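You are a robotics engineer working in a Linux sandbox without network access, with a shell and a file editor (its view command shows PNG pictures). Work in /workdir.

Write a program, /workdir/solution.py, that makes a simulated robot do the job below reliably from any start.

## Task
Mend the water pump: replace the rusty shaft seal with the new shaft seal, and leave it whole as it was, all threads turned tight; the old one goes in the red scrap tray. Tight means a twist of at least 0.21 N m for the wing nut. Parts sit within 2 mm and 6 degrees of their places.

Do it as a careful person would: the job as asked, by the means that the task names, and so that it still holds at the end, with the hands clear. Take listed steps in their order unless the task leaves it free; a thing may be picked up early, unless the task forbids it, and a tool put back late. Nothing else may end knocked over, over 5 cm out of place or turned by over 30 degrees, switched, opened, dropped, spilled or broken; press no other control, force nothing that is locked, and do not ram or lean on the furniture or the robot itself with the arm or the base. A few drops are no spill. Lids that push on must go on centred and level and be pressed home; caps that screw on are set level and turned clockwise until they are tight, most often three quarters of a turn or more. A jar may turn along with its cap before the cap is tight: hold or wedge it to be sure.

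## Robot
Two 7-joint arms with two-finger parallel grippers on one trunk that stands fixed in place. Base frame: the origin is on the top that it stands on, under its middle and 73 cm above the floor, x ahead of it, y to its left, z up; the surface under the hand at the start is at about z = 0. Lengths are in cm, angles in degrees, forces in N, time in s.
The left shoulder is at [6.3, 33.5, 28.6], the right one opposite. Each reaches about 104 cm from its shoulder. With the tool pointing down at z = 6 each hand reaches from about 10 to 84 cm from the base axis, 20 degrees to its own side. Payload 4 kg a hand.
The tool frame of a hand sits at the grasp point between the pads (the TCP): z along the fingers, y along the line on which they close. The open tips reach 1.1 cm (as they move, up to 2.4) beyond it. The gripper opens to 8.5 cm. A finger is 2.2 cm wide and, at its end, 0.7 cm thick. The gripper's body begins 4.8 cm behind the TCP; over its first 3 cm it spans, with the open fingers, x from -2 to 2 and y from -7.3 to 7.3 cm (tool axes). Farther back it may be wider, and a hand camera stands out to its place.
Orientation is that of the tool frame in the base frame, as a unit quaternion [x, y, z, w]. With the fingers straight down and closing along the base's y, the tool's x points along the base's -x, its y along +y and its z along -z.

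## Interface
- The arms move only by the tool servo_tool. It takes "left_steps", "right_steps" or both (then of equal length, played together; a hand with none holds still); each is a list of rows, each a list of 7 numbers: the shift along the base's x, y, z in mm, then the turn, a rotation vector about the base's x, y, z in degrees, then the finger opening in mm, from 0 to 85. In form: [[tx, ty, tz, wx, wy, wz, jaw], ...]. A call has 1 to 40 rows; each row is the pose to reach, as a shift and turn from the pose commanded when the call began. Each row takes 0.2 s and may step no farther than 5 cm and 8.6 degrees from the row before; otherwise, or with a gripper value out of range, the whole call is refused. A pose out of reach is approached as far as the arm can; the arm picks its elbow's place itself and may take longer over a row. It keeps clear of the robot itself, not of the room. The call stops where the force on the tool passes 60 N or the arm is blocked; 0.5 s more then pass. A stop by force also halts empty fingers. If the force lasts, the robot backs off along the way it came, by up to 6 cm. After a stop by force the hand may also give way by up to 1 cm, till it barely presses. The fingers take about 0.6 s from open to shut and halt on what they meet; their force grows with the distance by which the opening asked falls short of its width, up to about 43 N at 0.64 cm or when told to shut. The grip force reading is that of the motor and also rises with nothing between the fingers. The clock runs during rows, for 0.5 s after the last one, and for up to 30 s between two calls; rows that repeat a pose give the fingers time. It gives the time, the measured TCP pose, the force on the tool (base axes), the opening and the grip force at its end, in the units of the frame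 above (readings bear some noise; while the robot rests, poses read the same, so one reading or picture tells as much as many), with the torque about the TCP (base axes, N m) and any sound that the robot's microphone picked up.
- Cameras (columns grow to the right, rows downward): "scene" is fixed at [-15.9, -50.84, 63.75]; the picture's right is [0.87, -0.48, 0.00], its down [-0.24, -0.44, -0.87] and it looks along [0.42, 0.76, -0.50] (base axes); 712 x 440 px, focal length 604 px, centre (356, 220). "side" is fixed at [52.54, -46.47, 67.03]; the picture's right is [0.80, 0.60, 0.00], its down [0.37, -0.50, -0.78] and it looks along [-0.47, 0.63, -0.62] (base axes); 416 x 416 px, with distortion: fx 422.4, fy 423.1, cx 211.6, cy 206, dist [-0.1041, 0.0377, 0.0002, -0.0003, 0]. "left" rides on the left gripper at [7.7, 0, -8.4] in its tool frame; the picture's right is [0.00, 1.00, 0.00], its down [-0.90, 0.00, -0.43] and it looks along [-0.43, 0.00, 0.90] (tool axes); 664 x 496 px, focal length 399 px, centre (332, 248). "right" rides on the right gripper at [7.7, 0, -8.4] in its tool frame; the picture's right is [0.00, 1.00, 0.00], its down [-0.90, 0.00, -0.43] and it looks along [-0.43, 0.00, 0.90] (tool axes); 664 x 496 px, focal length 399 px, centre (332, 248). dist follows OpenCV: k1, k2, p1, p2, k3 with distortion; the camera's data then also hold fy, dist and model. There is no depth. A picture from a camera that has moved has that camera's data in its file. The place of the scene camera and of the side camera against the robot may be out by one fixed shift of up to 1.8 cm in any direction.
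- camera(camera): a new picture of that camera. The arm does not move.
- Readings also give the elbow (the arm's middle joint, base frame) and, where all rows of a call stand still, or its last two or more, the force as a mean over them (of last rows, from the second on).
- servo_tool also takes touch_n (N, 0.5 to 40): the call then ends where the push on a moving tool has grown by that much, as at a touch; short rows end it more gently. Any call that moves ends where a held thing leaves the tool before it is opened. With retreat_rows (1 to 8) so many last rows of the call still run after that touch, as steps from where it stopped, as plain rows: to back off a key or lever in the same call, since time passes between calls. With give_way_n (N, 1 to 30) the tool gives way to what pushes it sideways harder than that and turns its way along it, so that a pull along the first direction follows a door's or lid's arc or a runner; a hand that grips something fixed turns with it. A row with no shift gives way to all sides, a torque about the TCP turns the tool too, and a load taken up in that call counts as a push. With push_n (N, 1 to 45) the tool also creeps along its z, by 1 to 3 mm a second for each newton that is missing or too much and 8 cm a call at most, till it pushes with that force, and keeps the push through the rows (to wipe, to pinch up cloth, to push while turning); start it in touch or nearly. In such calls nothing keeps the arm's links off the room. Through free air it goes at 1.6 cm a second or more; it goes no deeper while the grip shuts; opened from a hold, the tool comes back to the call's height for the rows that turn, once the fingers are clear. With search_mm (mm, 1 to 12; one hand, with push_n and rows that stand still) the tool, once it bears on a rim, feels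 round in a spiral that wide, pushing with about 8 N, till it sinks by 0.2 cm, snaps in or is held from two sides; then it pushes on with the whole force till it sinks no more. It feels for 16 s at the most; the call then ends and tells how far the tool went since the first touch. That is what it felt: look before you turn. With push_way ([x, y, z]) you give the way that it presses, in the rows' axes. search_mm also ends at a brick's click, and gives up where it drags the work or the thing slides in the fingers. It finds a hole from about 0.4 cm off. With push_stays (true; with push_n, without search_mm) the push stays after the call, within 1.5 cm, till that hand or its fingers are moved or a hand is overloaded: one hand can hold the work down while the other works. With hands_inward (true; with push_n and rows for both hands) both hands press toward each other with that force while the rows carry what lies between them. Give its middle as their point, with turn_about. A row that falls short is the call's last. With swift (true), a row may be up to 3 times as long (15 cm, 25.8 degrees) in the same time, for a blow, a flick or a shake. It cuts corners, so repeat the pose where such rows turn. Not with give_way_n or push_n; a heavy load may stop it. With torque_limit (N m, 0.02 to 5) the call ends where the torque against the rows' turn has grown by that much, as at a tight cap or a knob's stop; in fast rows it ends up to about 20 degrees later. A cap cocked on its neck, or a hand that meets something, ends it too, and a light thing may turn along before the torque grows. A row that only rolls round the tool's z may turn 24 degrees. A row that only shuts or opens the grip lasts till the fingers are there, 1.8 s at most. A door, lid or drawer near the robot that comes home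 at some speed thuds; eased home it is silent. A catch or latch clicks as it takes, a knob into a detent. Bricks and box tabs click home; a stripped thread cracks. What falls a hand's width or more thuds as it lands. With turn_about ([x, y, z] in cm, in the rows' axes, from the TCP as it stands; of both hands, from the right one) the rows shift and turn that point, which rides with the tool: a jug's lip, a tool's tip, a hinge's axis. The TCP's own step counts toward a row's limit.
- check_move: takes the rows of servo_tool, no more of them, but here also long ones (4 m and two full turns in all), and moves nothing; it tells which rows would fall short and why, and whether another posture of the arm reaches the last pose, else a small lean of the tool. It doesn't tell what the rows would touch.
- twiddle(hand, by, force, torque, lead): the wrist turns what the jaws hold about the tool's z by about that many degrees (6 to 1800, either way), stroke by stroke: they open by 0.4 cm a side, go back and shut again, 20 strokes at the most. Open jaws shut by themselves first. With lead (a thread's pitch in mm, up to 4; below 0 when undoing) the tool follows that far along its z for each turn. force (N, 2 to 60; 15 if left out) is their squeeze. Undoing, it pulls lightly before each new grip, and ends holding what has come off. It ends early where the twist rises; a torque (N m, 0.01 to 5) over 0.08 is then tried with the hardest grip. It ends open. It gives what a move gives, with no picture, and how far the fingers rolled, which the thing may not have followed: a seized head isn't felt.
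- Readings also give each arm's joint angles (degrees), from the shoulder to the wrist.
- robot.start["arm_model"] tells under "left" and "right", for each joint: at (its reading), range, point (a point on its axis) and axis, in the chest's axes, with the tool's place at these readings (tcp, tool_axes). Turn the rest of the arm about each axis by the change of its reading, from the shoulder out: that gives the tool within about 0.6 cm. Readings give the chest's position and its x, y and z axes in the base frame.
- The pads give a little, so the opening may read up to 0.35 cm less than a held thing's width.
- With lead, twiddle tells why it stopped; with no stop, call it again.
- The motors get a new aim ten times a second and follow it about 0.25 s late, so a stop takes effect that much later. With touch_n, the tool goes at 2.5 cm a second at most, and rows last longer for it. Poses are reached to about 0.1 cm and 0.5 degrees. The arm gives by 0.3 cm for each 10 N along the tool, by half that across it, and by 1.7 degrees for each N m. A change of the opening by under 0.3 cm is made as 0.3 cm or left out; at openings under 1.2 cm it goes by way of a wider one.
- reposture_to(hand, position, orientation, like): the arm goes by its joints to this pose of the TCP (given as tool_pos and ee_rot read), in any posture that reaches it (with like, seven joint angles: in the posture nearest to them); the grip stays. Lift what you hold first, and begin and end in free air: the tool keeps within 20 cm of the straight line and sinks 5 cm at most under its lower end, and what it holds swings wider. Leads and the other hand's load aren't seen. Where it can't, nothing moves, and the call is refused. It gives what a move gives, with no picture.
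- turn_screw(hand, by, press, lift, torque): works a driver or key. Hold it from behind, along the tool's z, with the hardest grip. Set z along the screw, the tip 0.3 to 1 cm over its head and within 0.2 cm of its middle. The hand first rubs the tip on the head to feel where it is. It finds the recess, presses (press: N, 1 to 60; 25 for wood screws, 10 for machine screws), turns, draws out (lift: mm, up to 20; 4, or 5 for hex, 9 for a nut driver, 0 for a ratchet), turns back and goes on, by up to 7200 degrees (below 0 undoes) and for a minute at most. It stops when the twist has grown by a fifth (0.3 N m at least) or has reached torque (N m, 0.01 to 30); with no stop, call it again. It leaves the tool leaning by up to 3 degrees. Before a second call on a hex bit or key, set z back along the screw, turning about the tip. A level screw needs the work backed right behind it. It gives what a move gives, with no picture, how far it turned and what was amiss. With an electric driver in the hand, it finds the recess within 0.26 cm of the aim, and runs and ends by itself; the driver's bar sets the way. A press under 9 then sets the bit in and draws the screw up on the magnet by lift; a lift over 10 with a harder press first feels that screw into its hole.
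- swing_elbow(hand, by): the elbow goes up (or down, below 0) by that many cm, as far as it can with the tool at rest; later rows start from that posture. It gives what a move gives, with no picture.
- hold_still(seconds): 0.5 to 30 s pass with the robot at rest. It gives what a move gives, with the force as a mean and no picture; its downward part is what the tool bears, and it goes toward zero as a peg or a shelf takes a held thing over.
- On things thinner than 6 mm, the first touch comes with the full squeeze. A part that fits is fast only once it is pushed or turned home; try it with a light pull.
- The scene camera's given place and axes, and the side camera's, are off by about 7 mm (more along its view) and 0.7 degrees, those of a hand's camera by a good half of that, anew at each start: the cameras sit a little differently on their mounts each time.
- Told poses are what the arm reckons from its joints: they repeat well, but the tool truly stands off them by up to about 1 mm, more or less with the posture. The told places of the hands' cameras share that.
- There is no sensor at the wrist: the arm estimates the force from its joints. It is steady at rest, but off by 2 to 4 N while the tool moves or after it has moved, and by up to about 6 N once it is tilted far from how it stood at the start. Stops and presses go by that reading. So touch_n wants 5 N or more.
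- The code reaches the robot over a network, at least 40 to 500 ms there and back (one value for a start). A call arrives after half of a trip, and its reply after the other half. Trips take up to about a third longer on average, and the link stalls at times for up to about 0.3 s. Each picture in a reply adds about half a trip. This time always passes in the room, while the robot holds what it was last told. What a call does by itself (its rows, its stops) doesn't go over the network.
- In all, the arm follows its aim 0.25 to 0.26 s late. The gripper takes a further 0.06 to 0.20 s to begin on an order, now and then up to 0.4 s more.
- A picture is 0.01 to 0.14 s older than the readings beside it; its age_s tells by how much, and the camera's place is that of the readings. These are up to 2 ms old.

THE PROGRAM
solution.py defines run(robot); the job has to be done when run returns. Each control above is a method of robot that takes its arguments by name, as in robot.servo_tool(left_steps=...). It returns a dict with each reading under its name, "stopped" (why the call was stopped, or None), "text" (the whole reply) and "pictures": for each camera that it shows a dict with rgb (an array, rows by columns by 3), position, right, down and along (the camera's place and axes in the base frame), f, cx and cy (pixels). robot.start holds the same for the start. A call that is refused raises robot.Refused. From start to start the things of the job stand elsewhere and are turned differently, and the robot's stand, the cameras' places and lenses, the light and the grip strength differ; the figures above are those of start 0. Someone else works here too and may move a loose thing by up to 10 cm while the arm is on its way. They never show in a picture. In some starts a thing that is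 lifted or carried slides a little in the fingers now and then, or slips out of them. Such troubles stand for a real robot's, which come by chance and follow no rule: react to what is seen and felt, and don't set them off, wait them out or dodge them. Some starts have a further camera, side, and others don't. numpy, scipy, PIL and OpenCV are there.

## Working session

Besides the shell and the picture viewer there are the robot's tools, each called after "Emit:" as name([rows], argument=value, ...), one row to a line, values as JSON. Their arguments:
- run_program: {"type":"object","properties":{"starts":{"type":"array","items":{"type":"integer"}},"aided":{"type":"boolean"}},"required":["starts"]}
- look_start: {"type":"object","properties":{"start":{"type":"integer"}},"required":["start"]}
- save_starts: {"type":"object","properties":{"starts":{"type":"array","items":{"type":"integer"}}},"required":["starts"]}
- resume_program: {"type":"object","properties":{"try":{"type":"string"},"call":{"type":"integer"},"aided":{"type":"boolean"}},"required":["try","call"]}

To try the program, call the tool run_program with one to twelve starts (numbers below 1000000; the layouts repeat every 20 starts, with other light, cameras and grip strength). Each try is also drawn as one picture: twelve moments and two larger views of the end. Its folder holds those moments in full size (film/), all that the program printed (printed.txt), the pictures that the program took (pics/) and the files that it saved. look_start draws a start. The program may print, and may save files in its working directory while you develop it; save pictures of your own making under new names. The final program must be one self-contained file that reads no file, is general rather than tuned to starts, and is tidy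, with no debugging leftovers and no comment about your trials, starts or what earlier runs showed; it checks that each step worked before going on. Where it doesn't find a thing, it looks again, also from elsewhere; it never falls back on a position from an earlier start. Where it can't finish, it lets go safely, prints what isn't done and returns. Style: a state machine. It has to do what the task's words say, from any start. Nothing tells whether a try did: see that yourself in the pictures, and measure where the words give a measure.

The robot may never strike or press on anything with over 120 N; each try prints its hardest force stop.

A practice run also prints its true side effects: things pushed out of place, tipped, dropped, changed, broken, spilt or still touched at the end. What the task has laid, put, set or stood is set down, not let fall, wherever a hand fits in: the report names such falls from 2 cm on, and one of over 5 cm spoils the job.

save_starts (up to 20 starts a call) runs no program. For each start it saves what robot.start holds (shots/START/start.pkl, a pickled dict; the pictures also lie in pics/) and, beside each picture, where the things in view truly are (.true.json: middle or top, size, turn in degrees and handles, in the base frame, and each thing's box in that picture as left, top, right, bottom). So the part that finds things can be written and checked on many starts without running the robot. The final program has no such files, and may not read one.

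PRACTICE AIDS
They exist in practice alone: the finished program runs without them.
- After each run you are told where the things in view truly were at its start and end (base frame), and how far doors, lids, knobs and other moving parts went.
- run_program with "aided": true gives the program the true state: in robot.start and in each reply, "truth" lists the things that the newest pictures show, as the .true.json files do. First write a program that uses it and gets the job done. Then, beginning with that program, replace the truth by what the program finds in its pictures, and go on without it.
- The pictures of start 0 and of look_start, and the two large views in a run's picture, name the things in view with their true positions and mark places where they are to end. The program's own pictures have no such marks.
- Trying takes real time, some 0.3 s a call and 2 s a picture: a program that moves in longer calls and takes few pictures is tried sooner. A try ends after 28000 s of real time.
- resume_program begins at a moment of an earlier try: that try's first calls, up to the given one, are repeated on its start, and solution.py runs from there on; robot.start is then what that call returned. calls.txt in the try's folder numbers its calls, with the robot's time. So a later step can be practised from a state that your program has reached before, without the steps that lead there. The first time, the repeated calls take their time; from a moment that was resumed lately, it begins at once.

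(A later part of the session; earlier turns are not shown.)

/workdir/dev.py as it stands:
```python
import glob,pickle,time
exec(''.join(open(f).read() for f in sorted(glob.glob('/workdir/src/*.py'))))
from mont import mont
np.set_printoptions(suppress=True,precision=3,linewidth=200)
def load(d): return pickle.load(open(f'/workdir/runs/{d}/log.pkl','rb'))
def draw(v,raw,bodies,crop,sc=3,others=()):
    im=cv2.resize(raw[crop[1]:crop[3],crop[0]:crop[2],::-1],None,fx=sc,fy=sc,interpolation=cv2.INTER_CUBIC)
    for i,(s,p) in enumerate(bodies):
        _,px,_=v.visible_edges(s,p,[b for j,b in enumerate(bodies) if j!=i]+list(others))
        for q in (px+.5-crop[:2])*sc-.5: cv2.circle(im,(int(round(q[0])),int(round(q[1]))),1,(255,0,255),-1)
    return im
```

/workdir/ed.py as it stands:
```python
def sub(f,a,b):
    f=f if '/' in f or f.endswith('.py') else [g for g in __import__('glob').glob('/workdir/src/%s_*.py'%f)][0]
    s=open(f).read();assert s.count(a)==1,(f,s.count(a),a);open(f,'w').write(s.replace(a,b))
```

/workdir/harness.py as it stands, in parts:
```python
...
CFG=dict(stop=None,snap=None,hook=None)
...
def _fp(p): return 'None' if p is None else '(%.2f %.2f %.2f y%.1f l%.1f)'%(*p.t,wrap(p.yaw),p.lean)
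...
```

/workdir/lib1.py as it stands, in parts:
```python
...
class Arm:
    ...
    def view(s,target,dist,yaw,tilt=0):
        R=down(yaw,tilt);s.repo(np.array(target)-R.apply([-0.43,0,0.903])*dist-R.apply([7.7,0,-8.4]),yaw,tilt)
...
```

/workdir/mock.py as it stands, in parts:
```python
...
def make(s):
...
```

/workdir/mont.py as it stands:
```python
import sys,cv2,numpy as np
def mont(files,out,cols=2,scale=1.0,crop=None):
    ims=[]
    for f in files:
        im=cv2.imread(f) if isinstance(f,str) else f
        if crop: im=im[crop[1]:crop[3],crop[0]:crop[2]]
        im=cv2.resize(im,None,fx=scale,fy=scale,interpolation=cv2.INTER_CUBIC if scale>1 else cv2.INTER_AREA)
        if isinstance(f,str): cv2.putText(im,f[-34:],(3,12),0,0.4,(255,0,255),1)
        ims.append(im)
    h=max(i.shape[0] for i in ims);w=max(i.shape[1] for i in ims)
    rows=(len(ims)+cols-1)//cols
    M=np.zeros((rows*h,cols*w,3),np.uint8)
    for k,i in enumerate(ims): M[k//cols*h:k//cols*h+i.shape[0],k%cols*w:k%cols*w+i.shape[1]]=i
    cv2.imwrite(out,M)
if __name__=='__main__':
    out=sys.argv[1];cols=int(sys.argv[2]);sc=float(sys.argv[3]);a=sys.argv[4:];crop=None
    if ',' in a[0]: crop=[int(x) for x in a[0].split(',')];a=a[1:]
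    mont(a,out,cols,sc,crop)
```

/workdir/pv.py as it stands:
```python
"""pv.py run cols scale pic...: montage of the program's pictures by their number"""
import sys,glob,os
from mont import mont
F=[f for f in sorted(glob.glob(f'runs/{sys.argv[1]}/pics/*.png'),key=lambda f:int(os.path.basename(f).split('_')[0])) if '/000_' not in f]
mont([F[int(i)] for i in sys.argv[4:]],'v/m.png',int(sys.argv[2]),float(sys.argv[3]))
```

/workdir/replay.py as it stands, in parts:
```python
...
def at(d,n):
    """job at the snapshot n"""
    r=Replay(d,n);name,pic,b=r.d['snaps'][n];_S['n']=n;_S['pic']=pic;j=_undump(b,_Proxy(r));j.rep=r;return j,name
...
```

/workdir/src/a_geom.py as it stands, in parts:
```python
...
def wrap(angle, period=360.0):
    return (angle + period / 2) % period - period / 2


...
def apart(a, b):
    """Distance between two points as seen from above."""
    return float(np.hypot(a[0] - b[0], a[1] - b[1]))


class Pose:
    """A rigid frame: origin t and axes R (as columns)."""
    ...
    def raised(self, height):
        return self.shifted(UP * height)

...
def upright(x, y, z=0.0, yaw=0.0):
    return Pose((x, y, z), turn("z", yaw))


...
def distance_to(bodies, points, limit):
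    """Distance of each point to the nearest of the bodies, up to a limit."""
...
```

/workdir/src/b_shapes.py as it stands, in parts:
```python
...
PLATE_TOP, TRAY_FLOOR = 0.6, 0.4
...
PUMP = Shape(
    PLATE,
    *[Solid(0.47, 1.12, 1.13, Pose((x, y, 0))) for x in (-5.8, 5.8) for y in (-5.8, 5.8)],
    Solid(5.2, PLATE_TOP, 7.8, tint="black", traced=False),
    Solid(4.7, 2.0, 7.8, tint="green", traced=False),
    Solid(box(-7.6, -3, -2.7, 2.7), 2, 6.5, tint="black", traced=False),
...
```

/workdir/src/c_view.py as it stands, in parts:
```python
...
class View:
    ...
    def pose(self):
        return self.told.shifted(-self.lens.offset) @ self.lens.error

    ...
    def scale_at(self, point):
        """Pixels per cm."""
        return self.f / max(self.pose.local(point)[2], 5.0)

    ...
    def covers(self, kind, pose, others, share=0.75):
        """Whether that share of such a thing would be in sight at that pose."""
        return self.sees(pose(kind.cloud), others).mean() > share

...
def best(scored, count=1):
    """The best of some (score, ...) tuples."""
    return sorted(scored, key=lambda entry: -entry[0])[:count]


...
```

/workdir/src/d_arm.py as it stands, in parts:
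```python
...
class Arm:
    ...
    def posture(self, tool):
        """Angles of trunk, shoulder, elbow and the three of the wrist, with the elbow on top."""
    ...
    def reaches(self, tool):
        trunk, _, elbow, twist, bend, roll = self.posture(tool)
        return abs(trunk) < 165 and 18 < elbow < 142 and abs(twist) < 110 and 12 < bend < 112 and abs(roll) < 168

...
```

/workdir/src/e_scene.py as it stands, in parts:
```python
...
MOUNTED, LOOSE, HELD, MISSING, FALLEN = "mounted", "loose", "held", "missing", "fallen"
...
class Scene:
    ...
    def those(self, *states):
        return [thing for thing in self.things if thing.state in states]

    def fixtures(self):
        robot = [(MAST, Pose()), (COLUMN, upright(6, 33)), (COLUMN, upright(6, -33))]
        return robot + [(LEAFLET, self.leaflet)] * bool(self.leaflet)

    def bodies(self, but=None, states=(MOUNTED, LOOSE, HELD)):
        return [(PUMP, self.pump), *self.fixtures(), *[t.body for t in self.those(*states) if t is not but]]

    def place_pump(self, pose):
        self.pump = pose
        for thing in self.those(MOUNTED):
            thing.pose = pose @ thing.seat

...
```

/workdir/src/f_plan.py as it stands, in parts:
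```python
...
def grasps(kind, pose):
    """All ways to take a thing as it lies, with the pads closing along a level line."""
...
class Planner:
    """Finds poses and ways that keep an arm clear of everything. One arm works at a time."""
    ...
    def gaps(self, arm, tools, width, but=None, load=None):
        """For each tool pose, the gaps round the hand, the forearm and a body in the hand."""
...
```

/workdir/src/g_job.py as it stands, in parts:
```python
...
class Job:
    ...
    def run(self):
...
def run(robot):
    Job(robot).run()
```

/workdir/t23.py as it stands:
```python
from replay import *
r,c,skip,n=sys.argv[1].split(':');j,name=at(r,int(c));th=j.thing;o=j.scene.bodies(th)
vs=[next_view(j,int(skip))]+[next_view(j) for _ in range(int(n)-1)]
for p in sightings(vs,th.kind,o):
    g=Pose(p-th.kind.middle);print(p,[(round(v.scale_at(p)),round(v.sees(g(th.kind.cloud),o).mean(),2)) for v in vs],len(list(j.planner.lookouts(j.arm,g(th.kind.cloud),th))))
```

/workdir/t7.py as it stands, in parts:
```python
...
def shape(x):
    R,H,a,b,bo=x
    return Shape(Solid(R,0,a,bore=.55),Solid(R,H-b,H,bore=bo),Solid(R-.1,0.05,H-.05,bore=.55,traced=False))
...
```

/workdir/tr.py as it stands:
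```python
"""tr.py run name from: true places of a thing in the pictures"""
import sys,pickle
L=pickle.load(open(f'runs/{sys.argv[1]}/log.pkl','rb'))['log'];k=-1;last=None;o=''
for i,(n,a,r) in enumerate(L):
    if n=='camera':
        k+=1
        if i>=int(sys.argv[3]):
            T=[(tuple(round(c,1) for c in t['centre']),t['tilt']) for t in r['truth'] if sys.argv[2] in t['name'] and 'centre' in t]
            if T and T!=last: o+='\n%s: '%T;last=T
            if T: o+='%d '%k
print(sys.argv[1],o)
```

```bash
cd /workdir && ls old; grep -rn 'dropped' old/*/*.py | cut -c1-200 | head; for s in 018_start1004 018_start777777 020_start26 020_start30; do echo $s; grep -B2 -m1 'lost what\|held thing left' runs/$s/printed.txt | cut -c1-150; done; grep -l 'has lost what' runs/0{17,18,19,20,25,26}*/printed.txt | while read f; do echo $f $(grep -B4 'has lost what' $f | grep '^\[' | tail -1 | cut -d' ' -f1,6-12) '->' $(grep -A1 'has lost what' $f | tail -1 | grep -o '(.*)'); done
```

```text
ba.py
e1.py
e2.py
e3.py
e4.py
e5.py
e6.py
e7.py
e8.py
e9.py
g.py
lib0.py
src_018
src_023
src_024
src_025
src_026
t1.py
t2.py
old/src_024/e_scene.py:23:        self.dropped = False
old/src_024/e_scene.py:91:        return seal.state == LOOSE and self.over_tray(seal.middle) and not seal.dropped
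old/src_024/g_job.py:220:            thing.dropped = False
old/src_024/g_job.py:340:        self.thing.pose, self.thing.state, self.thing.dropped = pose, state, False
old/src_024/g_job.py:500:            thing.state, thing.dropped = FALLEN, True
018_start1004
[undo] #17 t57 cpu23 left first wing nut bench (27.04 -4.08 24.50 y-115.8 l180.0) w8.51
   pic6 inspect first wing nut (23.99 -12.60 14.12 y-0.1 l0.0) s0.67 
   >> #25 servo_tool stopped in row 6 (left hand): the held thing left the tool; the commanded pose is now the measured one
018_start777777
[undo] #17 t48 cpu21 left first wing nut bench (32.13 -9.61 24.50 y-113.8 l180.0) w8.51
   pic6 inspect first wing nut (28.95 -17.62 14.10 y0.2 l0.0) s0.70 
   >> #25 servo_tool stopped in row 6 (left hand): the held thing left the tool; the commanded pose is now the measured one
020_start26
[undo] #17 t52 cpu10 left first wing nut bench (22.11 -13.96 24.50 y-126.4 l180.0) w8.51
   pic6 inspect first wing nut (18.99 -22.68 14.11 y0.1 l0.0) s0.69 
   >> #25 servo_tool stopped in row 10 (left hand): the held thing left the tool; the commanded pose is now the measured one
020_start30
[undo] #17 t47 cpu16 left first wing nut bench (32.08 -3.56 24.50 y-109.9 l180.0) w8.53
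   pic6 inspect first wing nut (29.00 -12.52 14.11 y0.0 l0.0) s0.68 
   >> #26 servo_tool stopped in row 11 (left hand): the held thing left the tool; the commanded pose is now the measured one
runs/020_start30/printed.txt [carry] impeller pump (32.08 17.98 5.56 y177.9 l180.0) -> (32.14 17.86 12.48 y177.6 l179.9)
runs/020_start32/printed.txt [carry] second wing nut bench (42.65 -13.16 8.36 -> (8.70 -13.05 25.16 y10.0 l170.0)
runs/025_start71/printed.txt [take] cover bench (28.95 -12.07 21.90 y135.0 l180.0) -> (28.92 -12.06 20.90 y135.2 l179.7)
runs/026_start87/printed.txt [carry] impeller bench (19.01 -16.95 20.06 y87.4 l180.0) -> (25.88 -32.85 8.97 y90.0 l179.7)
runs/026_start96/printed.txt [carry] cover bench (29.01 -11.82 25.00 y112.7 l180.0) -> (9.02 -15.98 14.33 y132.2 l179.7)
```

```bash
cd /workdir && ls runs/024_start53; python3 drops.py '024_*' '023_*' '022_*' '021_*' | grep 'start\|DROP rusty' | grep -B1 'DROP rusty' | cut -c1-260
```

```text
calls.txt
film
film.png
log.pkl
pics
printed.txt
solution.py
023_start43 
  DROP rusty seal (29,3,24) S#239 @(33,13,0.0 l0 s0.88) aT#262(l tray t5 w2.6) cw2.56 hT(l0/0) D(t5)  => next
023_start44 
  DROP rusty seal (21,-2,21) S#194 @(20,-1,0.6 l0 s0.78) aaT#236(r bench t20 w2.5) cw2.57 hT(l0/0) D(t20) aT#260(l tray t5 w2.6) cw2.40 hT(l0/0) D(t5) Giving up: no hand can get at the new seal.
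023_start45 
  DROP rusty seal (18,14,15) S#272 @(18,14,0.4 l0 s0.77)  => next
023_start46 
  DROP rusty seal (18,-3,18) S#193 @(21,7,1.7 l90 s0.70)  => next
--
023_start57 
  DROP rusty seal (28,-1,20) S#182 @(28,0,-0.0 l0 s0.86) aT#199(l tray t0 w2.5) cw2.55 hT(l0/0) D(t0)  => next
024_start41 
  DROP rusty seal (14,12,20) S#258 @(15,12,0.4 l0 s0.79) aT#272(l tray t5 w2.6) cw2.52 hT(l0/0) D(t5)  => next
--
024_start47 
  DROP rusty seal (17,-4,23) S#297 @(17,-4,0.0 l0 s0.86) aaT#317(l tray t5 w2.6) cw2.40 hT(l0/0) D(t5)  => next
024_start49 
  DROP rusty seal (32,-6,22) S#283 @(32,-6,0.6 l0 s0.87) aT#297(l tray t15 w2.6) !miss rusty  Rw3.95 S#305 @(32,-6,0.6 l0 s0.81) a!approach: the left arm was stopped Rw4.45 aT#344(l tray t30 w2.6) cw2.44 hT(l6/6) D(t21)  => next
024_start51 
  DROP rusty seal (19,7,17) S#231 @(19,8,0.4 l0 s0.77) aT#245(l bench t0 w2.6) cw2.50 hT(l0/0) D(t0) aT#260(l tray t5 w2.5) cw2.50 hT(l0/0) D(t5)  => next
024_start52 
  DROP rusty seal (25,-2,21) S#184 @(23,4,1.6 l90 s0.74) aT#199(l tray t30 w1.6) hF(l77/90) cw1.54 hT(l54/115) D(t25) S#211 @(26,5,1.6 l91 s0.72)  => next
024_start53 
  DROP rusty seal (21,7,20) S#260 @(22,7,1.6 l90 s0.79) aT#276(l tray t45 w2.5) hF(l90/90) cw2.69 hT(l18/18) D(t28) S#289 @(21,4,0.4 l0 s0.83)  => next
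024_start56 
  DROP rusty seal (32,0,22) S#211 @(28,2,1.2 l90 s0.81) aT#226(l tray t15 w2.5) hF(l68/91) cw2.64 hT(l14/34) D(t18) S#244 @(30,12,0.4 l0 s0.81)  => next
```

```bash
cd /workdir && grep -B1 'no free way\|fell short' runs/027_start{15,5,14}/printed.txt | grep '\[' | cut -c6-150 | head -12; cat > t24.py <<'E'
from replay import *
_w=Planner.way
def w(p,arm,goal,load=None):
    r=_w(p,arm,goal,load)
    g=lambda t:p.gaps(arm,[t],arm.width,load=load)[0]
    print('   way',arm.side,_fp(arm.pose),arm.posture(arm.pose).round(),'gap %.1f'%g(arm.pose).min(),'->',_fp(goal),arm.posture(goal).round(),'gap %.1f@%d'%(g(goal).min(),g(goal).argmin()),bool(r));return r
Planner.way=w
for d in sys.argv[1:]:
    j,name=at(d.split(':')[0],int(d.split(':')[1]));j.survey=getattr(j,name);CFG['stop']=lambda n,j:n=='recover'
    try: j.run()
    except _Stop: pass
E
timeout 500 python3 t24.py 027_start15:72 027_start14:194 | grep -v '^\[choose' | cut -c1-230
```

```text
027_start15/printed.txt-[scan] #141 t421 cpu48 right first wing nut bench (-2.43 -15.71 16.16 y-30.0 l165.0) w8.51
027_start5/printed.txt-[scan] #560 t1615 cpu534 left first wing nut bench (1.22 -17.82 17.86 y-30.0 l180.0) w8.48
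027_start5/printed.txt-[scan] #635 t1817 cpu553 left first wing nut bench (5.00 15.64 17.86 y90.0 l180.0) w8.48
027_start5/printed.txt-[scan] #829 t2322 cpu627 left first wing nut bench (1.22 -17.82 17.86 y-30.0 l180.0) w8.48
027_start5/printed.txt-[scan] #884 t2474 cpu643 left first wing nut bench (5.00 15.64 17.86 y90.0 l180.0) w8.48
027_start14/printed.txt-   pic35 review second wing nut loose -> loose (20.48 10.52 0.00 y166.4 l0.0) s0.60 err [ 0.18  0.32 -0.05] ty161 tl0
027_start14/printed.txt-[scan] #250 t734 cpu75 right rusty seal bench (-16.19 -33.27 20.93 y75.0 l165.1) w8.51
027_start14/printed.txt-[scan] #264 t777 cpu80 left rusty seal bench (28.66 -18.89 21.14 y-179.9 l164.9) w8.48
027_start14/printed.txt-   pic41 review impeller loose -> loose (49.28 28.07 -0.00 y59.8 l0.0) s0.61 err [ 0.18  0.17 -0.05] ty60 tl0
027_start14/printed.txt-[scan] #276 t812 cpu98 left rusty seal bench (15.72 -2.30 21.15 y60.1 l165.0) w8.48
027_start14/printed.txt-[scan] #310 t923 cpu128 right rusty seal bench (48.00 -46.66 26.89 y90.0 l180.0) w8.51
027_start14/printed.txt-   pic52 review impeller loose -> loose (49.02 28.03 -0.00 y60.1 l0.0) s0.75 err [-0.08  0.13 -0.05] ty60 tl0
[search] #72 t0 cpu1 left first wing nut bench (17.41 -16.90 25.19 y55.5 l179.7) w1.28
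[scan] #72 t0 cpu1 left first wing nut bench (17.41 -16.90 25.19 y55.5 l179.7) w1.28
   way left (17.41 -16.90 25.19 y55.5 l179.7) [-77.  30.  76.  -0.  74.  47.] gap 3.4 -> (17.42 -21.22 17.86 y90.0 l180.0) [-78.  39.  74.   0.  67.  12.] gap 3.3@58 True
[scan] #76 t251 cpu3 left first wing nut bench (17.42 -21.22 17.86 y90.0 l180.0) w8.51
   way left (17.42 -21.22 17.86 y90.0 l180.0) [-78.  39.  74.   0.  67.  12.] gap 3.3 -> (21.63 -17.99 17.86 y165.0 l180.0) [-73.  37.  79.  -0.  64. -58.] gap 2.9@1 True
[scan] #79 t257 cpu4 left first wing nut bench (21.63 -17.99 17.86 y165.0 l180.0) w8.51
   way left (21.63 -17.99 17.86 y165.0 l180.0) [-73.  37.  79.  -0.  64. -58.] gap 2.9 -> (19.60 -13.08 17.86 y-120.0 l180.0) [ -74.   30.   91.   -0.   59. -134.] gap 2.4@4 True
   way left (19.60 -13.08 17.86 y-120.0 l180.0) [ -74.   30.   91.   -0.   59. -134.] gap 2.4 -> (28.59 -7.18 19.55 y-135.0 l180.0) [ -61.   27.   93.   -0.   60. -106.] gap 2.6@2 True
   way left (28.59 -7.18 19.55 y-135.0 l180.0) [ -61.   27.   93.   -0.   60. -106.] gap 2.6 -> (25.50 -1.69 17.85 y-90.0 l165.0) [ -54.   14.  119.  -15.   35. -133.] gap 3.4@41 True
[scan] #87 t275 cpu12 left first wing nut bench (25.50 -1.69 17.85 y-90.0 l165.0) w8.51
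   way left (25.50 -1.69 17.85 y-90.0 l165.0) [ -54.   14.  119.  -15.   35. -133.] gap 3.4 -> (24.91 -28.84 18.41 y150.0 l165.0) [-79.  45.  65.  13.  61. -54.] gap 2.7@7 True
[scan] #93 t287 cpu14 left first wing nut bench (24.91 -28.84 18.41 y150.0 l165.0) w8.51
   way left (24.91 -28.84 18.41 y150.0 l165.0) [-79.  45.  65.  13.  61. -54.] gap 2.7 -> (8.44 -16.93 16.16 y0.0 l165.0) [-97.  35.  88.  17.  60.  74.] gap 2.9@29 True
[scan] #101 t305 cpu16 left first wing nut bench (8.44 -16.93 16.16 y0.0 l165.0) w8.51
   way left (8.44 -16.93 16.16 y0.0 l165.0) [-97.  35.  88.  17.  60.  74.] gap 2.9 -> (16.42 -4.92 16.16 y0.0 l165.0) [-87.  22. 112.  21.  47.  79.] gap 3.4@41 True
[scan] #103 t310 cpu24 left first wing nut bench (16.42 -4.92 16.16 y0.0 l165.0) w8.51
   way left (16.42 -4.92 16.16 y0.0 l165.0) [-87.  22. 112.  21.  47.  79.] gap 3.4 -> (39.98 -16.74 18.41 y105.0 l165.0) [-53.  36.  81.  -7.  49.  26.] gap 3.2@6 True
[scan] #107 t322 cpu27 left first wing nut bench (39.98 -16.74 18.41 y105.0 l165.0) w8.51
[scan] #107 t322 cpu30 left first wing nut bench (39.98 -16.74 18.41 y105.0 l165.0) w8.51
   way left (39.98 -16.74 18.41 y105.0 l165.0) [-53.  36.  81.  -7.  49.  26.] gap 3.2 -> (-14.14 77.86 38.54 y-65.5 l180.0) [114.  25.  60.   0.  95.  -0.] gap 3.4@41 True
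   way right (-28.50 -67.90 38.54 y45.0 l180.0) [-135.   25.   60.    0.   95.    0.] gap 3.4 -> (26.01 -13.92 24.50 y-5.8 l180.0) [  44.    0.  119.   -0.   61. -130.] gap 3.4@41 True
   way right (26.01 -13.92 24.50 y-5.8 l180.0) [  44.    0.  119.   -0.   61. -130.] gap 3.4 -> (32.02 -19.91 24.50 y-107.8 l180.0) [ 27.   2. 117.  -0.  61. -45.] gap 3.4@41 True
   way right (32.02 -19.91 24.50 y-107.8 l180.0) [ 27.   2. 117.  -0.  61. -45.] gap 3.4 -> (26.02 -19.92 24.50 y173.8 l180.0) [ 34.  -5. 124.   0.  61.  40.] gap 3.4@41 True
   way right (26.02 -19.92 24.50 y173.8 l180.0) [ 34.  -5. 124.   0.  61.  40.] gap 3.4 -> (32.01 -13.91 24.50 y91.8 l180.0) [ 37.   6. 112.   0.  61. 125.] gap 3.4@41 True
   calibrated right (28.99 -16.96 0.00 y-0.2 l0.0) [ 0.08  0.06 -0.32] [-0.12 -0.13 -0.31] leaflet (44.51 -5.85 0.00 y-8.2 l0.0)
   way right (32.01 -13.91 24.50 y91.8 l180.0) [ 37.   6. 112.   0.  61. 125.] gap 3.4 -> (-2.43 -15.71 16.16 y-30.0 l165.0) [126.   9. 131.  -8.  54. -19.] gap 3.4@41 True
[scan] #141 t421 cpu43 right first wing nut bench (-2.43 -15.71 16.16 y-30.0 l165.0) w8.51
   way right (-2.43 -15.71 16.16 y-30.0 l165.0) [126.   9. 131.  -8.  54. -19.] gap 3.4 -> (-28.50 -67.90 38.54 y45.0 l180.0) [-135.   25.   60.    0.   95.    0.] gap 3.4@41 True
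   way left (-14.14 77.86 38.54 y-65.5 l180.0) [114.  25.  60.   0.  95.  -0.] gap 3.4 -> (-21.05 -6.47 23.76 y-30.0 l165.0) [-134.   29.   83.   15.   72.   71.] gap 2.7@61 False
   way left (-14.14 77.86 38.54 y-65.5 l180.0) [114.  25.  60.   0.  95.  -0.] gap 3.4 -> (25.76 5.26 43.47 y125.0 l180.0) [-55.   4.  79.  -0.  97.   0.] gap 3.4@41 True
scan: there is no free way
[recover] #152 t459 cpu47 left first wing nut bench (-14.14 77.86 38.54 y-65.5 l180.0) w8.51
[search] #194 t459 cpu48 left rusty seal bench (31.34 1.05 21.94 y-69.9 l179.9) w1.28
[scan] #194 t459 cpu48 left rusty seal bench (31.34 1.05 21.94 y-69.9 l179.9) w1.28
   way left (31.34 1.05 21.94 y-69.9 l179.9) [ -52.   19.  101.    0.   60. -162.] gap 3.4 -> (30.20 5.24 17.86 y-75.0 l180.0) [ -49.   17.  112.   -0.   51. -154.] gap 3.4@41 True
[scan] #197 t581 cpu49 left rusty seal bench (30.20 5.24 17.86 y-75.0 l180.0) w8.48
   way left (30.20 5.24 17.86 y-75.0 l180.0) [ -49.   17.  112.   -0.   51. -154.] gap 3.4 -> (31.18 0.99 18.41 y-165.0 l165.0) [-63.  20. 110.  20.  49. -91.] gap 3.4@41 True
[scan] #202 t591 cpu51 left rusty seal bench (31.18 0.99 18.41 y-165.0 l165.0) w8.48
   way left (31.18 0.99 18.41 y-165.0 l165.0) [-63.  20. 110.  20.  49. -91.] gap 3.4 -> (35.62 8.45 16.16 y-120.0 l165.0) [-28.  21. 113. -20.  48. -74.] gap 3.3@20 True
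   way left (35.62 8.45 16.16 y-120.0 l165.0) [-28.  21. 113. -20.  48. -74.] gap 3.3 -> (-6.56 -20.71 15.88 y-150.0 l165.0) [ -97.   35.   89.  -16.   48. -117.] gap 3.4@41 True
   way left (-6.56 -20.71 15.88 y-150.0 l165.0) [ -97.   35.   89.  -16.   48. -117.] gap 3.4 -> (-13.75 78.04 38.54 y-66.0 l180.0) [114.  25.  60.  -0.  95.  -0.] gap 3.4@41 True
   way right (-20.64 -74.28 38.54 y56.8 l180.0) [-123.   25.   60.    0.   95.    0.] gap 3.4 -> (21.03 -3.89 24.50 y13.2 l180.0) [  63.    7.  111.   -0.   62. -130.] gap 3.4@41 True
   way right (21.03 -3.89 24.50 y13.2 l180.0) [  63.    7.  111.   -0.   62. -130.] gap 3.4 -> (27.03 -9.88 24.50 y-86.8 l180.0) [ 48.   5. 114.  -0.  61. -45.] gap 3.4@41 True
   way right (27.03 -9.88 24.50 y-86.8 l180.0) [ 48.   5. 114.  -0.  61. -45.] gap 3.4 -> (21.03 -9.89 24.50 y-162.5 l180.0) [ 58.   0. 119.   0.  61.  40.] gap 3.4@41 True
   way right (21.03 -9.89 24.50 y-162.5 l180.0) [ 58.   0. 119.   0.  61.  40.] gap 3.4 -> (27.03 -3.88 24.50 y109.6 l180.0) [ 55.  11. 106.   0.  63. 125.] gap 3.4@41 True
   calibrated right (23.90 -7.01 0.00 y0.2 l0.0) [-0.15 -0.32  0.6 ] [ 0.16  0.01 -0.21] leaflet (37.03 -14.58 0.00 y-1.1 l0.0)
   way right (27.03 -3.88 24.50 y109.6 l180.0) [ 55.  11. 106.   0.  63. 125.] gap 3.4 -> (-16.21 -33.29 15.88 y75.0 l165.0) [-162.    8.  133.  -17.   48.  -45.] gap 3.4@41 True
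   pic35 review second wing nut loose -> loose (20.48 10.52 0.00 y166.4 l0.0) s0.60 err [ 0.18  0.32 -0.05] ty161 tl0
   way right (-16.21 -33.29 15.88 y75.0 l165.0) [-162.    8.  133.  -17.   48.  -45.] gap 3.4 -> (-13.99 -16.43 15.88 y-90.0 l165.0) [129.  15. 123.  12.  54.  31.] gap 2.4@41 False
   way right (-16.21 -33.29 15.88 y75.0 l165.0) [-162.    8.  133.  -17.   48.  -45.] gap 3.4 -> (25.76 -5.26 43.47 y-125.0 l180.0) [55.  4. 79.  0. 97. -0.] gap 3.4@41 True
scan: there is no free way
[recover] #248 t725 cpu65 right rusty seal bench (-16.21 -33.29 15.88 y75.0 l165.0) w8.51
```

```bash
cd /workdir && python3 tr.py 027_start5 nut 525 | cut -c1-200 | head -4; python3 t23.py 027_start5:529:0:3; python3 t23.py 027_start15:72:0:3; python3 - <<'E'
import pickle
S=pickle.load(open('/workdir/runs/027_start5/log.pkl','rb'))['snaps'];print(S[529][:2])
S=pickle.load(open('/workdir/runs/027_start15/log.pkl','rb'))['snaps'];print(S[72][:2])
E
```

```text
027_start5 
[((21.0, 3.1, 1.0), 0), ((26.1, -13.1, 15.1), 0)]: 99 100 101 102 103 104 105 106 107 108 109 110 111 112 113 114 115 116 117 118 119 120 121 122 123 124 125 126 127 128 129 130 131 132 133 134 135 13
[ 28.5 -13.   10.8] [(12, np.float64(0.03)), (12, np.float64(0.82)), (13, np.float64(0.88))] 72
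[ 23.5 -21.5   0.8] [(16, np.float64(0.6)), (16, np.float64(0.57)), (14, np.float64(0.0))] 0
[ 25.5  -10.25   2.8 ] [(14, np.float64(0.21)), (17, np.float64(0.0)), (19, np.float64(1.0))] 90
[ 24.25 -12.     6.8 ] [(17, np.float64(0.35)), (20, np.float64(0.1)), (21, np.float64(1.0))] 105
('choose', 100)
('choose', 10)
```

```bash
cd /workdir && python3 pv.py 027_start5 3 0.62 100 101 102 103 104 105
```

```text
(no output)
```

View /workdir/v/m.png

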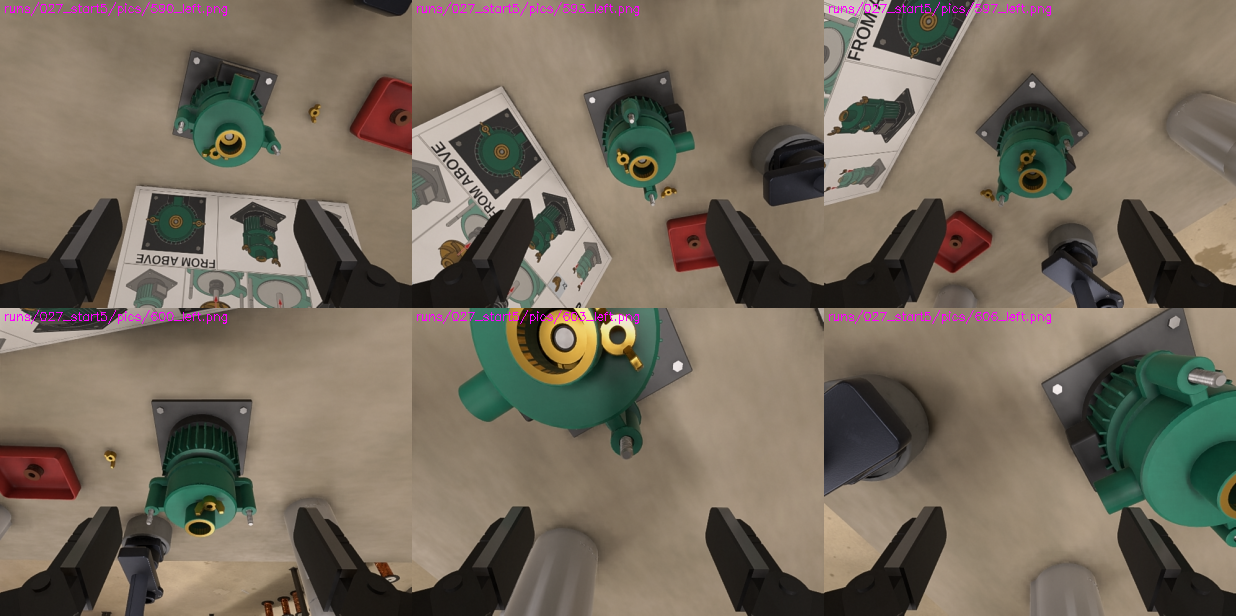

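```bash
cd /workdir && python3 - <<'E'
from ed import sub
sub('e',"""        return [(PUMP, self.pump), *self.fixtures(), *[t.body for t in self.those(*states) if t is not but]]
""","""        enclosed = self.impeller if self.cover.state == MOUNTED else None
        things = [thing for thing in self.those(*states) if thing not in (but, enclosed)]
        return [(PUMP, self.pump), *self.fixtures(), *[thing.body for thing in things]]
""")
sub('g',"""        guess = Pose(point - thing.kind.middle)
        close = [view for view in views if view.scale_at(point) > 10 and view.covers(thing.kind, guess, others)]
""","""        guess = Pose(point - thing.kind.middle).raised(PLATE_TOP)
        close = [v for v in views if v.scale_at(point) > 10 and v.covers(thing.kind, guess, others, 0.5)]
""")
E
grep -v '^$' runs/027_start15/printed.txt | tail -14 | head -9 | cut -c1-120; grep 'first wing nut' runs/027_start15/printed.txt | grep 'relocate\|review' | cut -c1-150
cat > t25.py <<'E'
from replay import *
j,name=at(sys.argv[1],int(sys.argv[2]));th=j.scene.nuts[0];print(_fp(th.pose))
for arm in j.arms:
    R=[]
    for g in grasps(th.kind,th.pose):
        tools=[(th.pose@g).raised(h) for h in np.linspace(0,5,4)]
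        if arm.reaches(tools[0]) and arm.reaches(tools[-1]):
            G=j.planner.gaps(arm,tools,g.opening).min(0);R.append((G.min(),G.argmin(),_fp(tools[0]),round(g.width,1),round(g.awkwardness)))
    print(arm.side,len(R));[print('  ',r) for r in best(R,5)]
E
```

```text
[line_up] #503 t1414 cpu262 left cover pump (29.03 -16.91 24.50 y-90.2 l179.9) w3.36
   pic84 hold True (29.05 -16.84 17.95 y4.9 l0.5) slid [0.02 0.03 0.02] [-0.23  0.19 -5.2 ] s0.80 err [ 0.04  0.03 -0.06
[mount] #504 t1414 cpu264 left cover pump (29.03 -16.91 24.50 y-90.2 l179.9) w3.36
   feel short 0.53 at z 16.94 [0.9, -0.4, -1.6]
   pic85 inspect cover (29.03 -16.94 10.40 y-0.4 l0.0) s0.79 err [ 0.03  0.07 -0.  ] ty0 tl0
[choose] #509 t1425 cpu266 left cover pump (28.97 -16.91 21.94 y-95.4 l179.9) w4.72
[plan] #509 t1425 cpu266 left first wing nut pump (28.97 -16.91 21.94 y-95.4 l179.9) w4.72
[make_room] #509 t1425 cpu270 left first wing nut bench (28.97 -16.91 21.94 y-95.4 l179.9) w4.72
Giving up: no hand can get at the first wing nut.
   pic32 relocate first wing nut loose (23.24 -21.49 0.85 y53.6 l0.7) s0.66 err [ 0.03  0.01 -0.  ] ty-126 tl0
```

```bash
cd /workdir && python3 t25.py 027_start15 509 | sed 's/np.float64//; s/np.int64//' | cut -c1-150; python3 pv.py 027_start15 3 0.62 10 15 16
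```

```text
(23.27 -21.48 0.85 y54.0 l0.7)
left 1280
   ((-0.5292295602378708), (10), '(22.88 -22.00 3.70 y54.0 l160.0)', np.float64(3.2), 20)
   ((-0.5292295602378708), (10), '(22.88 -22.00 3.90 y54.0 l160.0)', np.float64(3.2), 25)
   ((-0.5292295602378708), (10), '(22.88 -22.00 4.18 y54.0 l160.0)', np.float64(3.2), 31)
   ((-0.5292295602378744), (10), '(22.88 -22.00 4.46 y54.0 l160.0)', np.float64(3.2), 38)
   ((-0.5292295602378744), (9), '(22.88 -22.00 3.70 y-126.0 l160.0)', np.float64(3.2), 20)
right 249
   ((-1.6588587219143278), (27), '(23.69 -22.44 3.41 y114.0 l130.0)', np.float64(2.1), 97)
   ((-1.6588587219143278), (27), '(23.69 -22.44 3.50 y114.0 l130.0)', np.float64(2.1), 101)
   ((-1.6588587219143278), (27), '(23.69 -22.44 3.62 y114.0 l130.0)', np.float64(2.1), 108)
   ((-1.6588587219143278), (27), '(23.69 -22.44 3.74 y114.0 l130.0)', np.float64(2.1), 115)
   ((-1.8435792671935767), (27), '(23.63 -22.30 3.83 y114.0 l135.0)', np.float64(2.1), 110)
```

View /workdir/v/m.png

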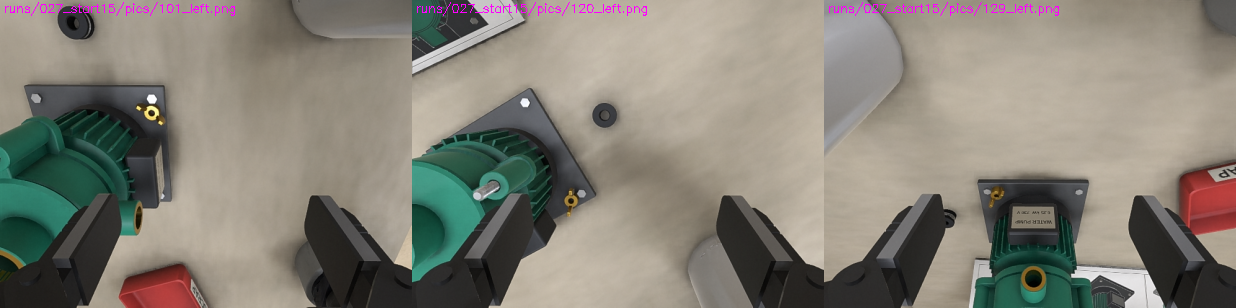

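```bash
cd /workdir && cat mock.py mk.sh; head -c 1500 mc.py; python3 - <<'E'
import json,numpy as np
L=json.load(open('/workdir/layouts.json'));print(type(L));print(str(L)[:400])
E
```

```text
import os;os.environ['OMP_NUM_THREADS']=os.environ['OPENBLAS_NUM_THREADS']='1'
from dev import *
import json,sys
def layout(s):
    T=json.load(open('/workdir/layouts.json'))[str(s)];T.setdefault('red scrap tray',dict(centre=[30,12],yaw=20));return T
class Robot:
    class Refused(Exception): pass
    def __init__(s):
        s.p={'left':tool_pose((35,13,44),0),'right':tool_pose((33,-17,43),0)};s.w={'left':8.5,'right':8.5};s.t=0;s.g=0;s.start=s.r()
    def r(s,stopped=None):
        d=dict(stopped=stopped,t=s.t,text='')
        for h in s.p: d.update({h+'_tool_pos':s.p[h].t,h+'_ee_rot':Rotation.from_matrix(s.p[h].R).as_quat(),h+'_width':s.w[h],h+'_joint angles':[0]*7,h+'_grasp_force':s.g})
        return d
    def reposture_to(s,hand,position,orientation,like):
        s.p[hand]=Pose(position,Rotation.from_quat(orientation).as_matrix());s.t+=1.5;return s.r()
    def hold_still(s,seconds): return {**s.r(),'left_torque':[0,0,.5*(s.w['left']<2)]}
    def check_move(s,**k): return {'text':'every row is in reach'}
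    def servo_tool(s,**k):
        h='left' if 'left_steps' in k else 'right';rows=np.array(k[h+'_steps']);assert 1<=len(rows)<=40
        d=np.diff(np.vstack([np.zeros(7),rows]),axis=0);assert np.linalg.norm(d[:,:3],axis=1).max()<=50
        R=[np.eye(3)]+[spin(r[3:6]) for r in rows];a=max(np.linalg.norm(spin_of(x@y.T)) for x,y in zip(R,R[1:]))
        assert a<=8.6 or (a<24 and abs(rows[:,3:5]).max()==0),a
        p=s.p[h];s.p[h]=Pose(p.t+rows[-1,:3]/10,R[-1]@p.R);s.t+=.2*len(rows)+.8;j=s.job
        s.w[h]=rows[-1,6]/10 or j.grasp.width;f=sys._getframe();names=[]
        while f: names.append(f.f_code.co_name);f=f.f_back
        s.g=s.g+.5 if 'tighten' in names else 0
        if 'touch_n' in k and 'steer' not in names and j.thing.state==HELD and rows[-1,2]<0: s.p[h]=s.p[h].at_height((j.goal@j.grasp).t[2]);return s.r('touch')
        return s.r()
class FV:
    def __init__(s,arm): s.tool=arm.pose;s.pose=arm.pose@CAMERA_MOUNT
Arm.look=lambda a:FV(a)
Scene.review=lambda s,v,*a:s.those(LOOSE)
Scene.refit_pump=lambda *a:None
def _i(s,v,t): t.pose=t.pose.at_height(min(t.pose.t[2],14.7));return 14.1 if sys._getframe(2).f_code.co_name=='tighten' else t.pose.t[2]
Scene.inspect=_i
Job.check_hold=lambda j,v:True
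Job.find_hold=lambda j:j.carry
Job.calibrate=lambda j:setattr(j.arm.lens,'calibrated',True)
_rel=Job.release
def rel(j,p,st):
    t=j.goal@j.grasp;j.trace.append('%s>%s(%s %.0f,%.0f y%.0f t%.0f)'%(j.thing.name[:3],j.target[0],j.arm.side[0],*j.goal.t[:2],wrap(t.yaw),180-t.lean));_rel(j,j.goal if j.target==TO_OPEN else p,LOOSE if st==FALLEN else st)
Job.release=rel
def make(s):
    T=layout(s);r=Robot();j=r.job=Job(r);sc=j.scene;j.trace=[]
    c=T['pump cover']['centre'];sc.place_pump(upright(round(c[0]+1.2),c[1]))
    t=T['leaflet'];sc.leaflet=upright(*t['centre'][:2],0,t['yaw']+90)@Pose((-9.3,0,0))
    t=T['red scrap tray'];sc.tray.pose=upright(*t['centre'][:2],0,t['yaw']);sc.tray.state=LOOSE
    t=T.get('new shaft seal',{'centre':[30,-28]});sc.new_seal.pose=upright(*t['centre'][:2]);sc.new_seal.state=LOOSE
    sc.bench=(abs(MAP[...,1])<47)&(MAP[...,0]>2)&(MAP[...,0]<42)
    j.arm=j.main_arm=min(j.arms,key=lambda arm:abs(apart(arm.shoulder,sc.pump.t)-48));j.arm.lens.calibrated=True
    j.survey=j.choose
    return j
if __name__=='__main__':
    for s in map(int,sys.argv[1:]):
        j=make(s);t=time.time();sc=j.scene
        print(s,sc.pump.t[:2],sc.new_seal.pose.t[:2],[np.round(j.planner.sweep(j.arm,n) or 0) for n in sc.nuts],end=' ')
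        j.run();print('   ',' '.join(j.trace),'t%.0f cpu%.0f'%(j.robot.t,time.time()-t))
python3 mock.py 0 1 2 3 4 5 6 7 8 9 > /tmp/m1 2>&1 & python3 mock.py 10 11 12 13 14 15 16 17 18 19 > /tmp/m2 2>&1; wait; cat /tmp/m1 /tmp/m2 | tr '\n' '~' | sed 's/The [a-z]* wing nut took a twist of 0.50 N m.~//g; s/The pump is mended.~/OK/g' | tr '~' '\n' | sed 's/array//g; s/fir>b.*rus>t/rus>t/; s/imp>p.* t\([0-9]* cpu\)/ t\1/' | cut -c1-200
"""mc.py first last: fallen things, kinematic test"""
from mock import *
import io,contextlib
def case(seed):
    g=np.random.default_rng(seed);j=make(seed%20);sc=j.scene
    name,lean=[('nut',92),('nut',92),('nut',110),('nut',25),('nut',0),('new_seal',90),('new_seal',0),('old_seal',90),('impeller',180),('impeller',138),('impeller',8),('cover',90),('cover',180 if seed<30 else 0),('cover',137),('cover',6)][g.integers(15)]
    th=sc.nuts[0] if name=='nut' else getattr(sc,name)
    class Done(Exception): pass
    ch=j.choose;phase=[0]
    def choose():
        nxt=ch()
        if phase[0]==0 and j.thing is th and nxt==j.plan:
            phase[0]=1;j.trace.clear();th.state=HELD
            while 1:
                a=g.uniform(0,6.28);p=sc.pump((0,0,0))+g.uniform(6,20)*np.array([np.cos(a),np.sin(a),0])
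                spin_=g.uniform(-20,20) if name=='nut' and lean>60 else g.uniform(0,360)
                if name=='cover' and lean==90: spin_=g.choice([0,20,-20,135,-135])
                pose=upright(*p[:2],sc.floor(th,p),g.uniform(0,360))@th.kind.grounded(turn('y',lean)@turn('z',spin_))
                if distance_to(sc.bodies(th),pose(th.kind.shape.corners),1).min()>-.01: break
            th.pose,th.state=pose,LOOSE;j.info='%s l%d at %s (pump%+.0f%+.0f)'%(name,lean,p[:2].round(),*(p-sc.pump.t)[:2]);j.t0=time.time();return choose
        if phase[0]==1:
            if name=='old_seal':
                if sc.scrapped(): raise Done()
            elif not th.astray:
               <class 'dict'>
{'0': {'new shaft seal': {'name': 'new shaft seal', 'centre': [28.1, 5.7, 0.8], 'size': [2.6, 2.6, 1.5], 'yaw': -69.0, 'tilt': 0, 'foot_top_z': [0.0, 1.5], 'box': [257, 48, 281, 73]}, 'brass impeller': {'name': 'brass impeller', 'centre': [24.0, -7.0, 13.2], 'size': [5.8, 5.8, 1.9], 'yaw': -90.0, 'tilt': 0, 'foot_top_z': [12.2, 14.1], 'box': [73, 0, 88, 20]}, 'pump cover': {'name': 'pump cover', '
```

```bash
cd /workdir && python3 - <<'E'
from mock import *
for s in range(20):
    j=make(s);sc=j.scene;p=sc.pump.t
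    print(s,p[:2],'seal',(sc.new_seal.pose.t-p)[:2].round(),'tray',(sc.tray.pose.t-p)[:2].round(),'leaf',(sc.leaflet.t-p)[:2].round(),round(wrap(sc.leaflet.yaw)))
E
python3 - <<'E'
import pickle,glob,numpy as np
A=[pickle.load(open(f,'rb'))['start'] for f in sorted(glob.glob('/workdir/runs/02[56]_*/log.pkl'))]
for k in ('chest position','left_tool_pos','right_tool_pos'):
    a=np.array([s[k] for s in A]);print(k,a.min(0),a.max(0))
E
```

```text
0 [24. -7.] seal [ 4. 13.] tray [-0. 23.] leaf [10. 13.] -1
1 [24. -7.] seal [ 8. 16.] tray [-10.  19.] leaf [18. -8.] 6
2 [ 29. -12.] seal [-16.   9.] tray [ 4. 31.] leaf [16. -2.] 2
3 [29. -2.] seal [ -6. -16.] tray [-5. 23.] leaf [18. -1.] 12
4 [24. -7.] seal [ 6. 11.] tray [-9. 17.] leaf [16. -4.] 7
5 [ 24. -12.] seal [ 5. 11.] tray [-6. 29.] leaf [16.  9.] 9
6 [ 19. -17.] seal [-4. -9.] tray [-2. 20.] leaf [14. -6.] 18
7 [ 19. -17.] seal [-15.   1.] tray [-5. 30.] leaf [18. -4.] 12
8 [24. -7.] seal [ 3. 13.] tray [-12.  23.] leaf [12. 11.] 6
9 [ 29. -12.] seal [-13.  23.] tray [ 4. 21.] leaf [15. -1.] 1
10 [29. -7.] seal [ 5. 14.] tray [-15.  20.] leaf [14. 13.] 5
11 [ 29. -12.] seal [ -2. -15.] tray [-12.  24.] leaf [19.  1.] -10
12 [ 24. -17.] seal [  9. -11.] tray [-0. 21.] leaf [19. -6.] -11
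13 [ 24. -12.] seal [  1. -14.] tray [-3. 19.] leaf [ 18. -11.] 14
14 [24. -7.] seal [ 8. 15.] tray [11. 29.] leaf [13. -7.] -2
15 [ 29. -17.] seal [  0. -12.] tray [-6. 26.] leaf [16. 11.] -7
16 [ 29. -12.] seal [9. 6.] tray [ 1. 22.] leaf [19. -6.] -6
17 [ 29. -12.] seal [-15.  -3.] tray [ 1. 24.] leaf [19. 13.] 0
18 [ 29. -17.] seal [-11.  11.] tray [ 1. 29.] leaf [21.  9.] -4
19 [ 19. -12.] seal [-13.  -4.] tray [11. 24.] leaf [18.  7.] -6
chest position [-1.000e-02 -2.000e-02  2.856e+01] [2.00e-02 2.00e-02 2.86e+01]
left_tool_pos [34.25 -7.44 35.42] [54.04 16.04 44.99]
right_tool_pos [ 27.37 -56.16  34.18] [ 45.63 -15.5   44.51]
```

```bash
cd /workdir && cat > ml.py <<'E'
"""ml.py a:b [wide]: random layouts, kinematic test"""
from mock import *
import io,contextlib
def fresh(seed,wide):
    g=np.random.default_rng(seed);j=make(0);sc=j.scene
    sc.place_pump(upright(g.choice([14,19,24,29,34,39] if wide else [19,24,29]),g.choice([13,8,3,-2,-7,-12,-17,-22,-27] if wide else [-2,-7,-12,-17])))
    p=sc.pump.t;sc.leaflet=upright(p[0]+g.uniform(10,21),p[1]+g.uniform(-13,13),0,g.uniform(-18,18))
    sc.new_seal.state=MISSING
    for th,gap in ((sc.tray,2),(sc.new_seal,.3)):
        while 1:
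            a=g.uniform(0,6.28);d=(g.uniform(-15,11),g.uniform(17,31)) if th is sc.tray else g.uniform(9.5,20)*np.array([np.cos(a),np.sin(a)])
            th.pose=upright(*(p[:2]+d),0,g.uniform(0,360))
            if d[0]<11 and th.pose.t[0]>3 and distance_to(sc.bodies(th),th.pose(th.kind.shape.points),9).min()>gap and distance_to(sc.fixtures(),th.pose(th.kind.shape.points),9).min()>1.0 and distance_to(sc.fixtures()[:3],th.pose(th.kind.shape.points),9).min()>4.5: break
        th.state=LOOSE
    for a in j.arms: a.lens.calibrated=False
    j.arm=j.main_arm=j.pick_arm() if hasattr(j,'pick_arm') else min(j.arms,key=lambda arm:abs(apart(arm.shoulder,p)-48));j.arm.lens.calibrated=True
    return j
if __name__=='__main__':
    a,b=map(int,sys.argv[1].split(':'))
    for s in range(a,b):
        j=fresh(s,len(sys.argv)>2);sc=j.scene;t=time.time();p=sc.pump.t
        info='%d %s %s seal%s leaf%s'%(s,j.arm.side[0],p[:2],(sc.new_seal.pose.t-p)[:2].round(),(sc.leaflet.t-p)[:2].round())
        f=io.StringIO()
        with contextlib.redirect_stdout(f): j.run()
        o=[l for l in f.getvalue().split('\n') if l and 'twist' not in l and 'Not done' not in l]
        print(info,'OK' if o==['The pump is mended.'] else str(o[:2]+o[2:][-1:]),len(j.trace),'cpu%.0f'%(time.time()-t),flush=True)
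E
(timeout 570 python3 ml.py 0:200 > v/a.txt 2>&1 & timeout 570 python3 ml.py 200:400 w > v/b.txt 2>&1; wait); grep -c 'OK 10' v/a.txt v/b.txt; grep -v 'OK 10' v/a.txt v/b.txt | cut -c3-200
```

```text
v/a.txt:93
v/b.txt:6
b.txt:201 l [ 19. -27.] seal[  3. -12.] leaf[16. -0.] ['Giving up: there is no room to turn the first wing nut.'] 0 cpu0
b.txt:Traceback (most recent call last):
b.txt:  File "/workdir/ml.py", line 24, in <module>
b.txt:    with contextlib.redirect_stdout(f): j.run()
b.txt:                                        ~~~~~^^
b.txt:  File "<string>", line 1332, in run
b.txt:  File "<string>", line 1780, in tighten
b.txt:  File "<string>", line 851, in twist
b.txt:  File "<string>", line 740, in reading
b.txt:KeyError: 'right_torque'
```

```bash
cd /workdir && sed -i "s/return {\*\*s.r(),'left_torque':\[0,0,.5\*(s.w\['left'\]<2)\]}/return {**s.r(),**{h+'_torque':[0,0,.5*(s.w[h]<2)] for h in s.w}}/" mock.py && (timeout 570 python3 ml.py 400:600 w > v/a.txt 2>&1 & timeout 570 python3 ml.py 200:400 w > v/b.txt 2>&1; wait); grep -c 'OK 10' v/a.txt v/b.txt; grep -hv 'OK 10' v/a.txt v/b.txt | cut -c1-170
```

```text
v/a.txt:88
v/b.txt:89
417 l [ 19. -27.] seal[-6. 10.] leaf[15.  8.] ['Giving up: there is no room to turn the first wing nut.'] 0 cpu0
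419 l [ 34. -27.] seal[ 0. 16.] leaf[19. -1.] ['Giving up: there is no room to turn the first wing nut.'] 0 cpu0
438 r [ 39. -22.] seal[-19.  -5.] leaf[18.  6.] OK 11 cpu5
440 l [ 14. -27.] seal[  2. -10.] leaf[11. -3.] ['Giving up: there is no room to turn the first wing nut.'] 0 cpu0
463 l [ 34. -27.] seal[-14.  -4.] leaf[13. -6.] ['Giving up: there is no room to turn the first wing nut.'] 0 cpu0
465 l [ 19. -27.] seal[-12.  11.] leaf[12.  6.] ['Giving up: there is no room to turn the first wing nut.'] 0 cpu0
468 l [ 14. -22.] seal[  2. -15.] leaf[20. -3.] ['Giving up: there is no room to turn the first wing nut.'] 0 cpu0
201 l [ 19. -27.] seal[  3. -12.] leaf[16. -0.] ['Giving up: there is no room to turn the first wing nut.'] 0 cpu0
220 l [ 34. -27.] seal[  6. -11.] leaf[12. 10.] ['Giving up: there is no room to turn the first wing nut.'] 0 cpu0
249 l [ 34. -27.] seal[-11.   4.] leaf[21. 11.] ['Giving up: there is no room to turn the first wing nut.'] 0 cpu0
268 l [ 34. -27.] seal[ 1. 13.] leaf[16. 11.] ['Giving up: there is no room to turn the first wing nut.'] 0 cpu0
275 l [ 19. -27.] seal[ 8. 10.] leaf[ 19. -12.] ['Giving up: there is no room to turn the first wing nut.'] 0 cpu0
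280 l [ 24. -27.] seal[ -0. -10.] leaf[18.  7.] OK 11 cpu11
```

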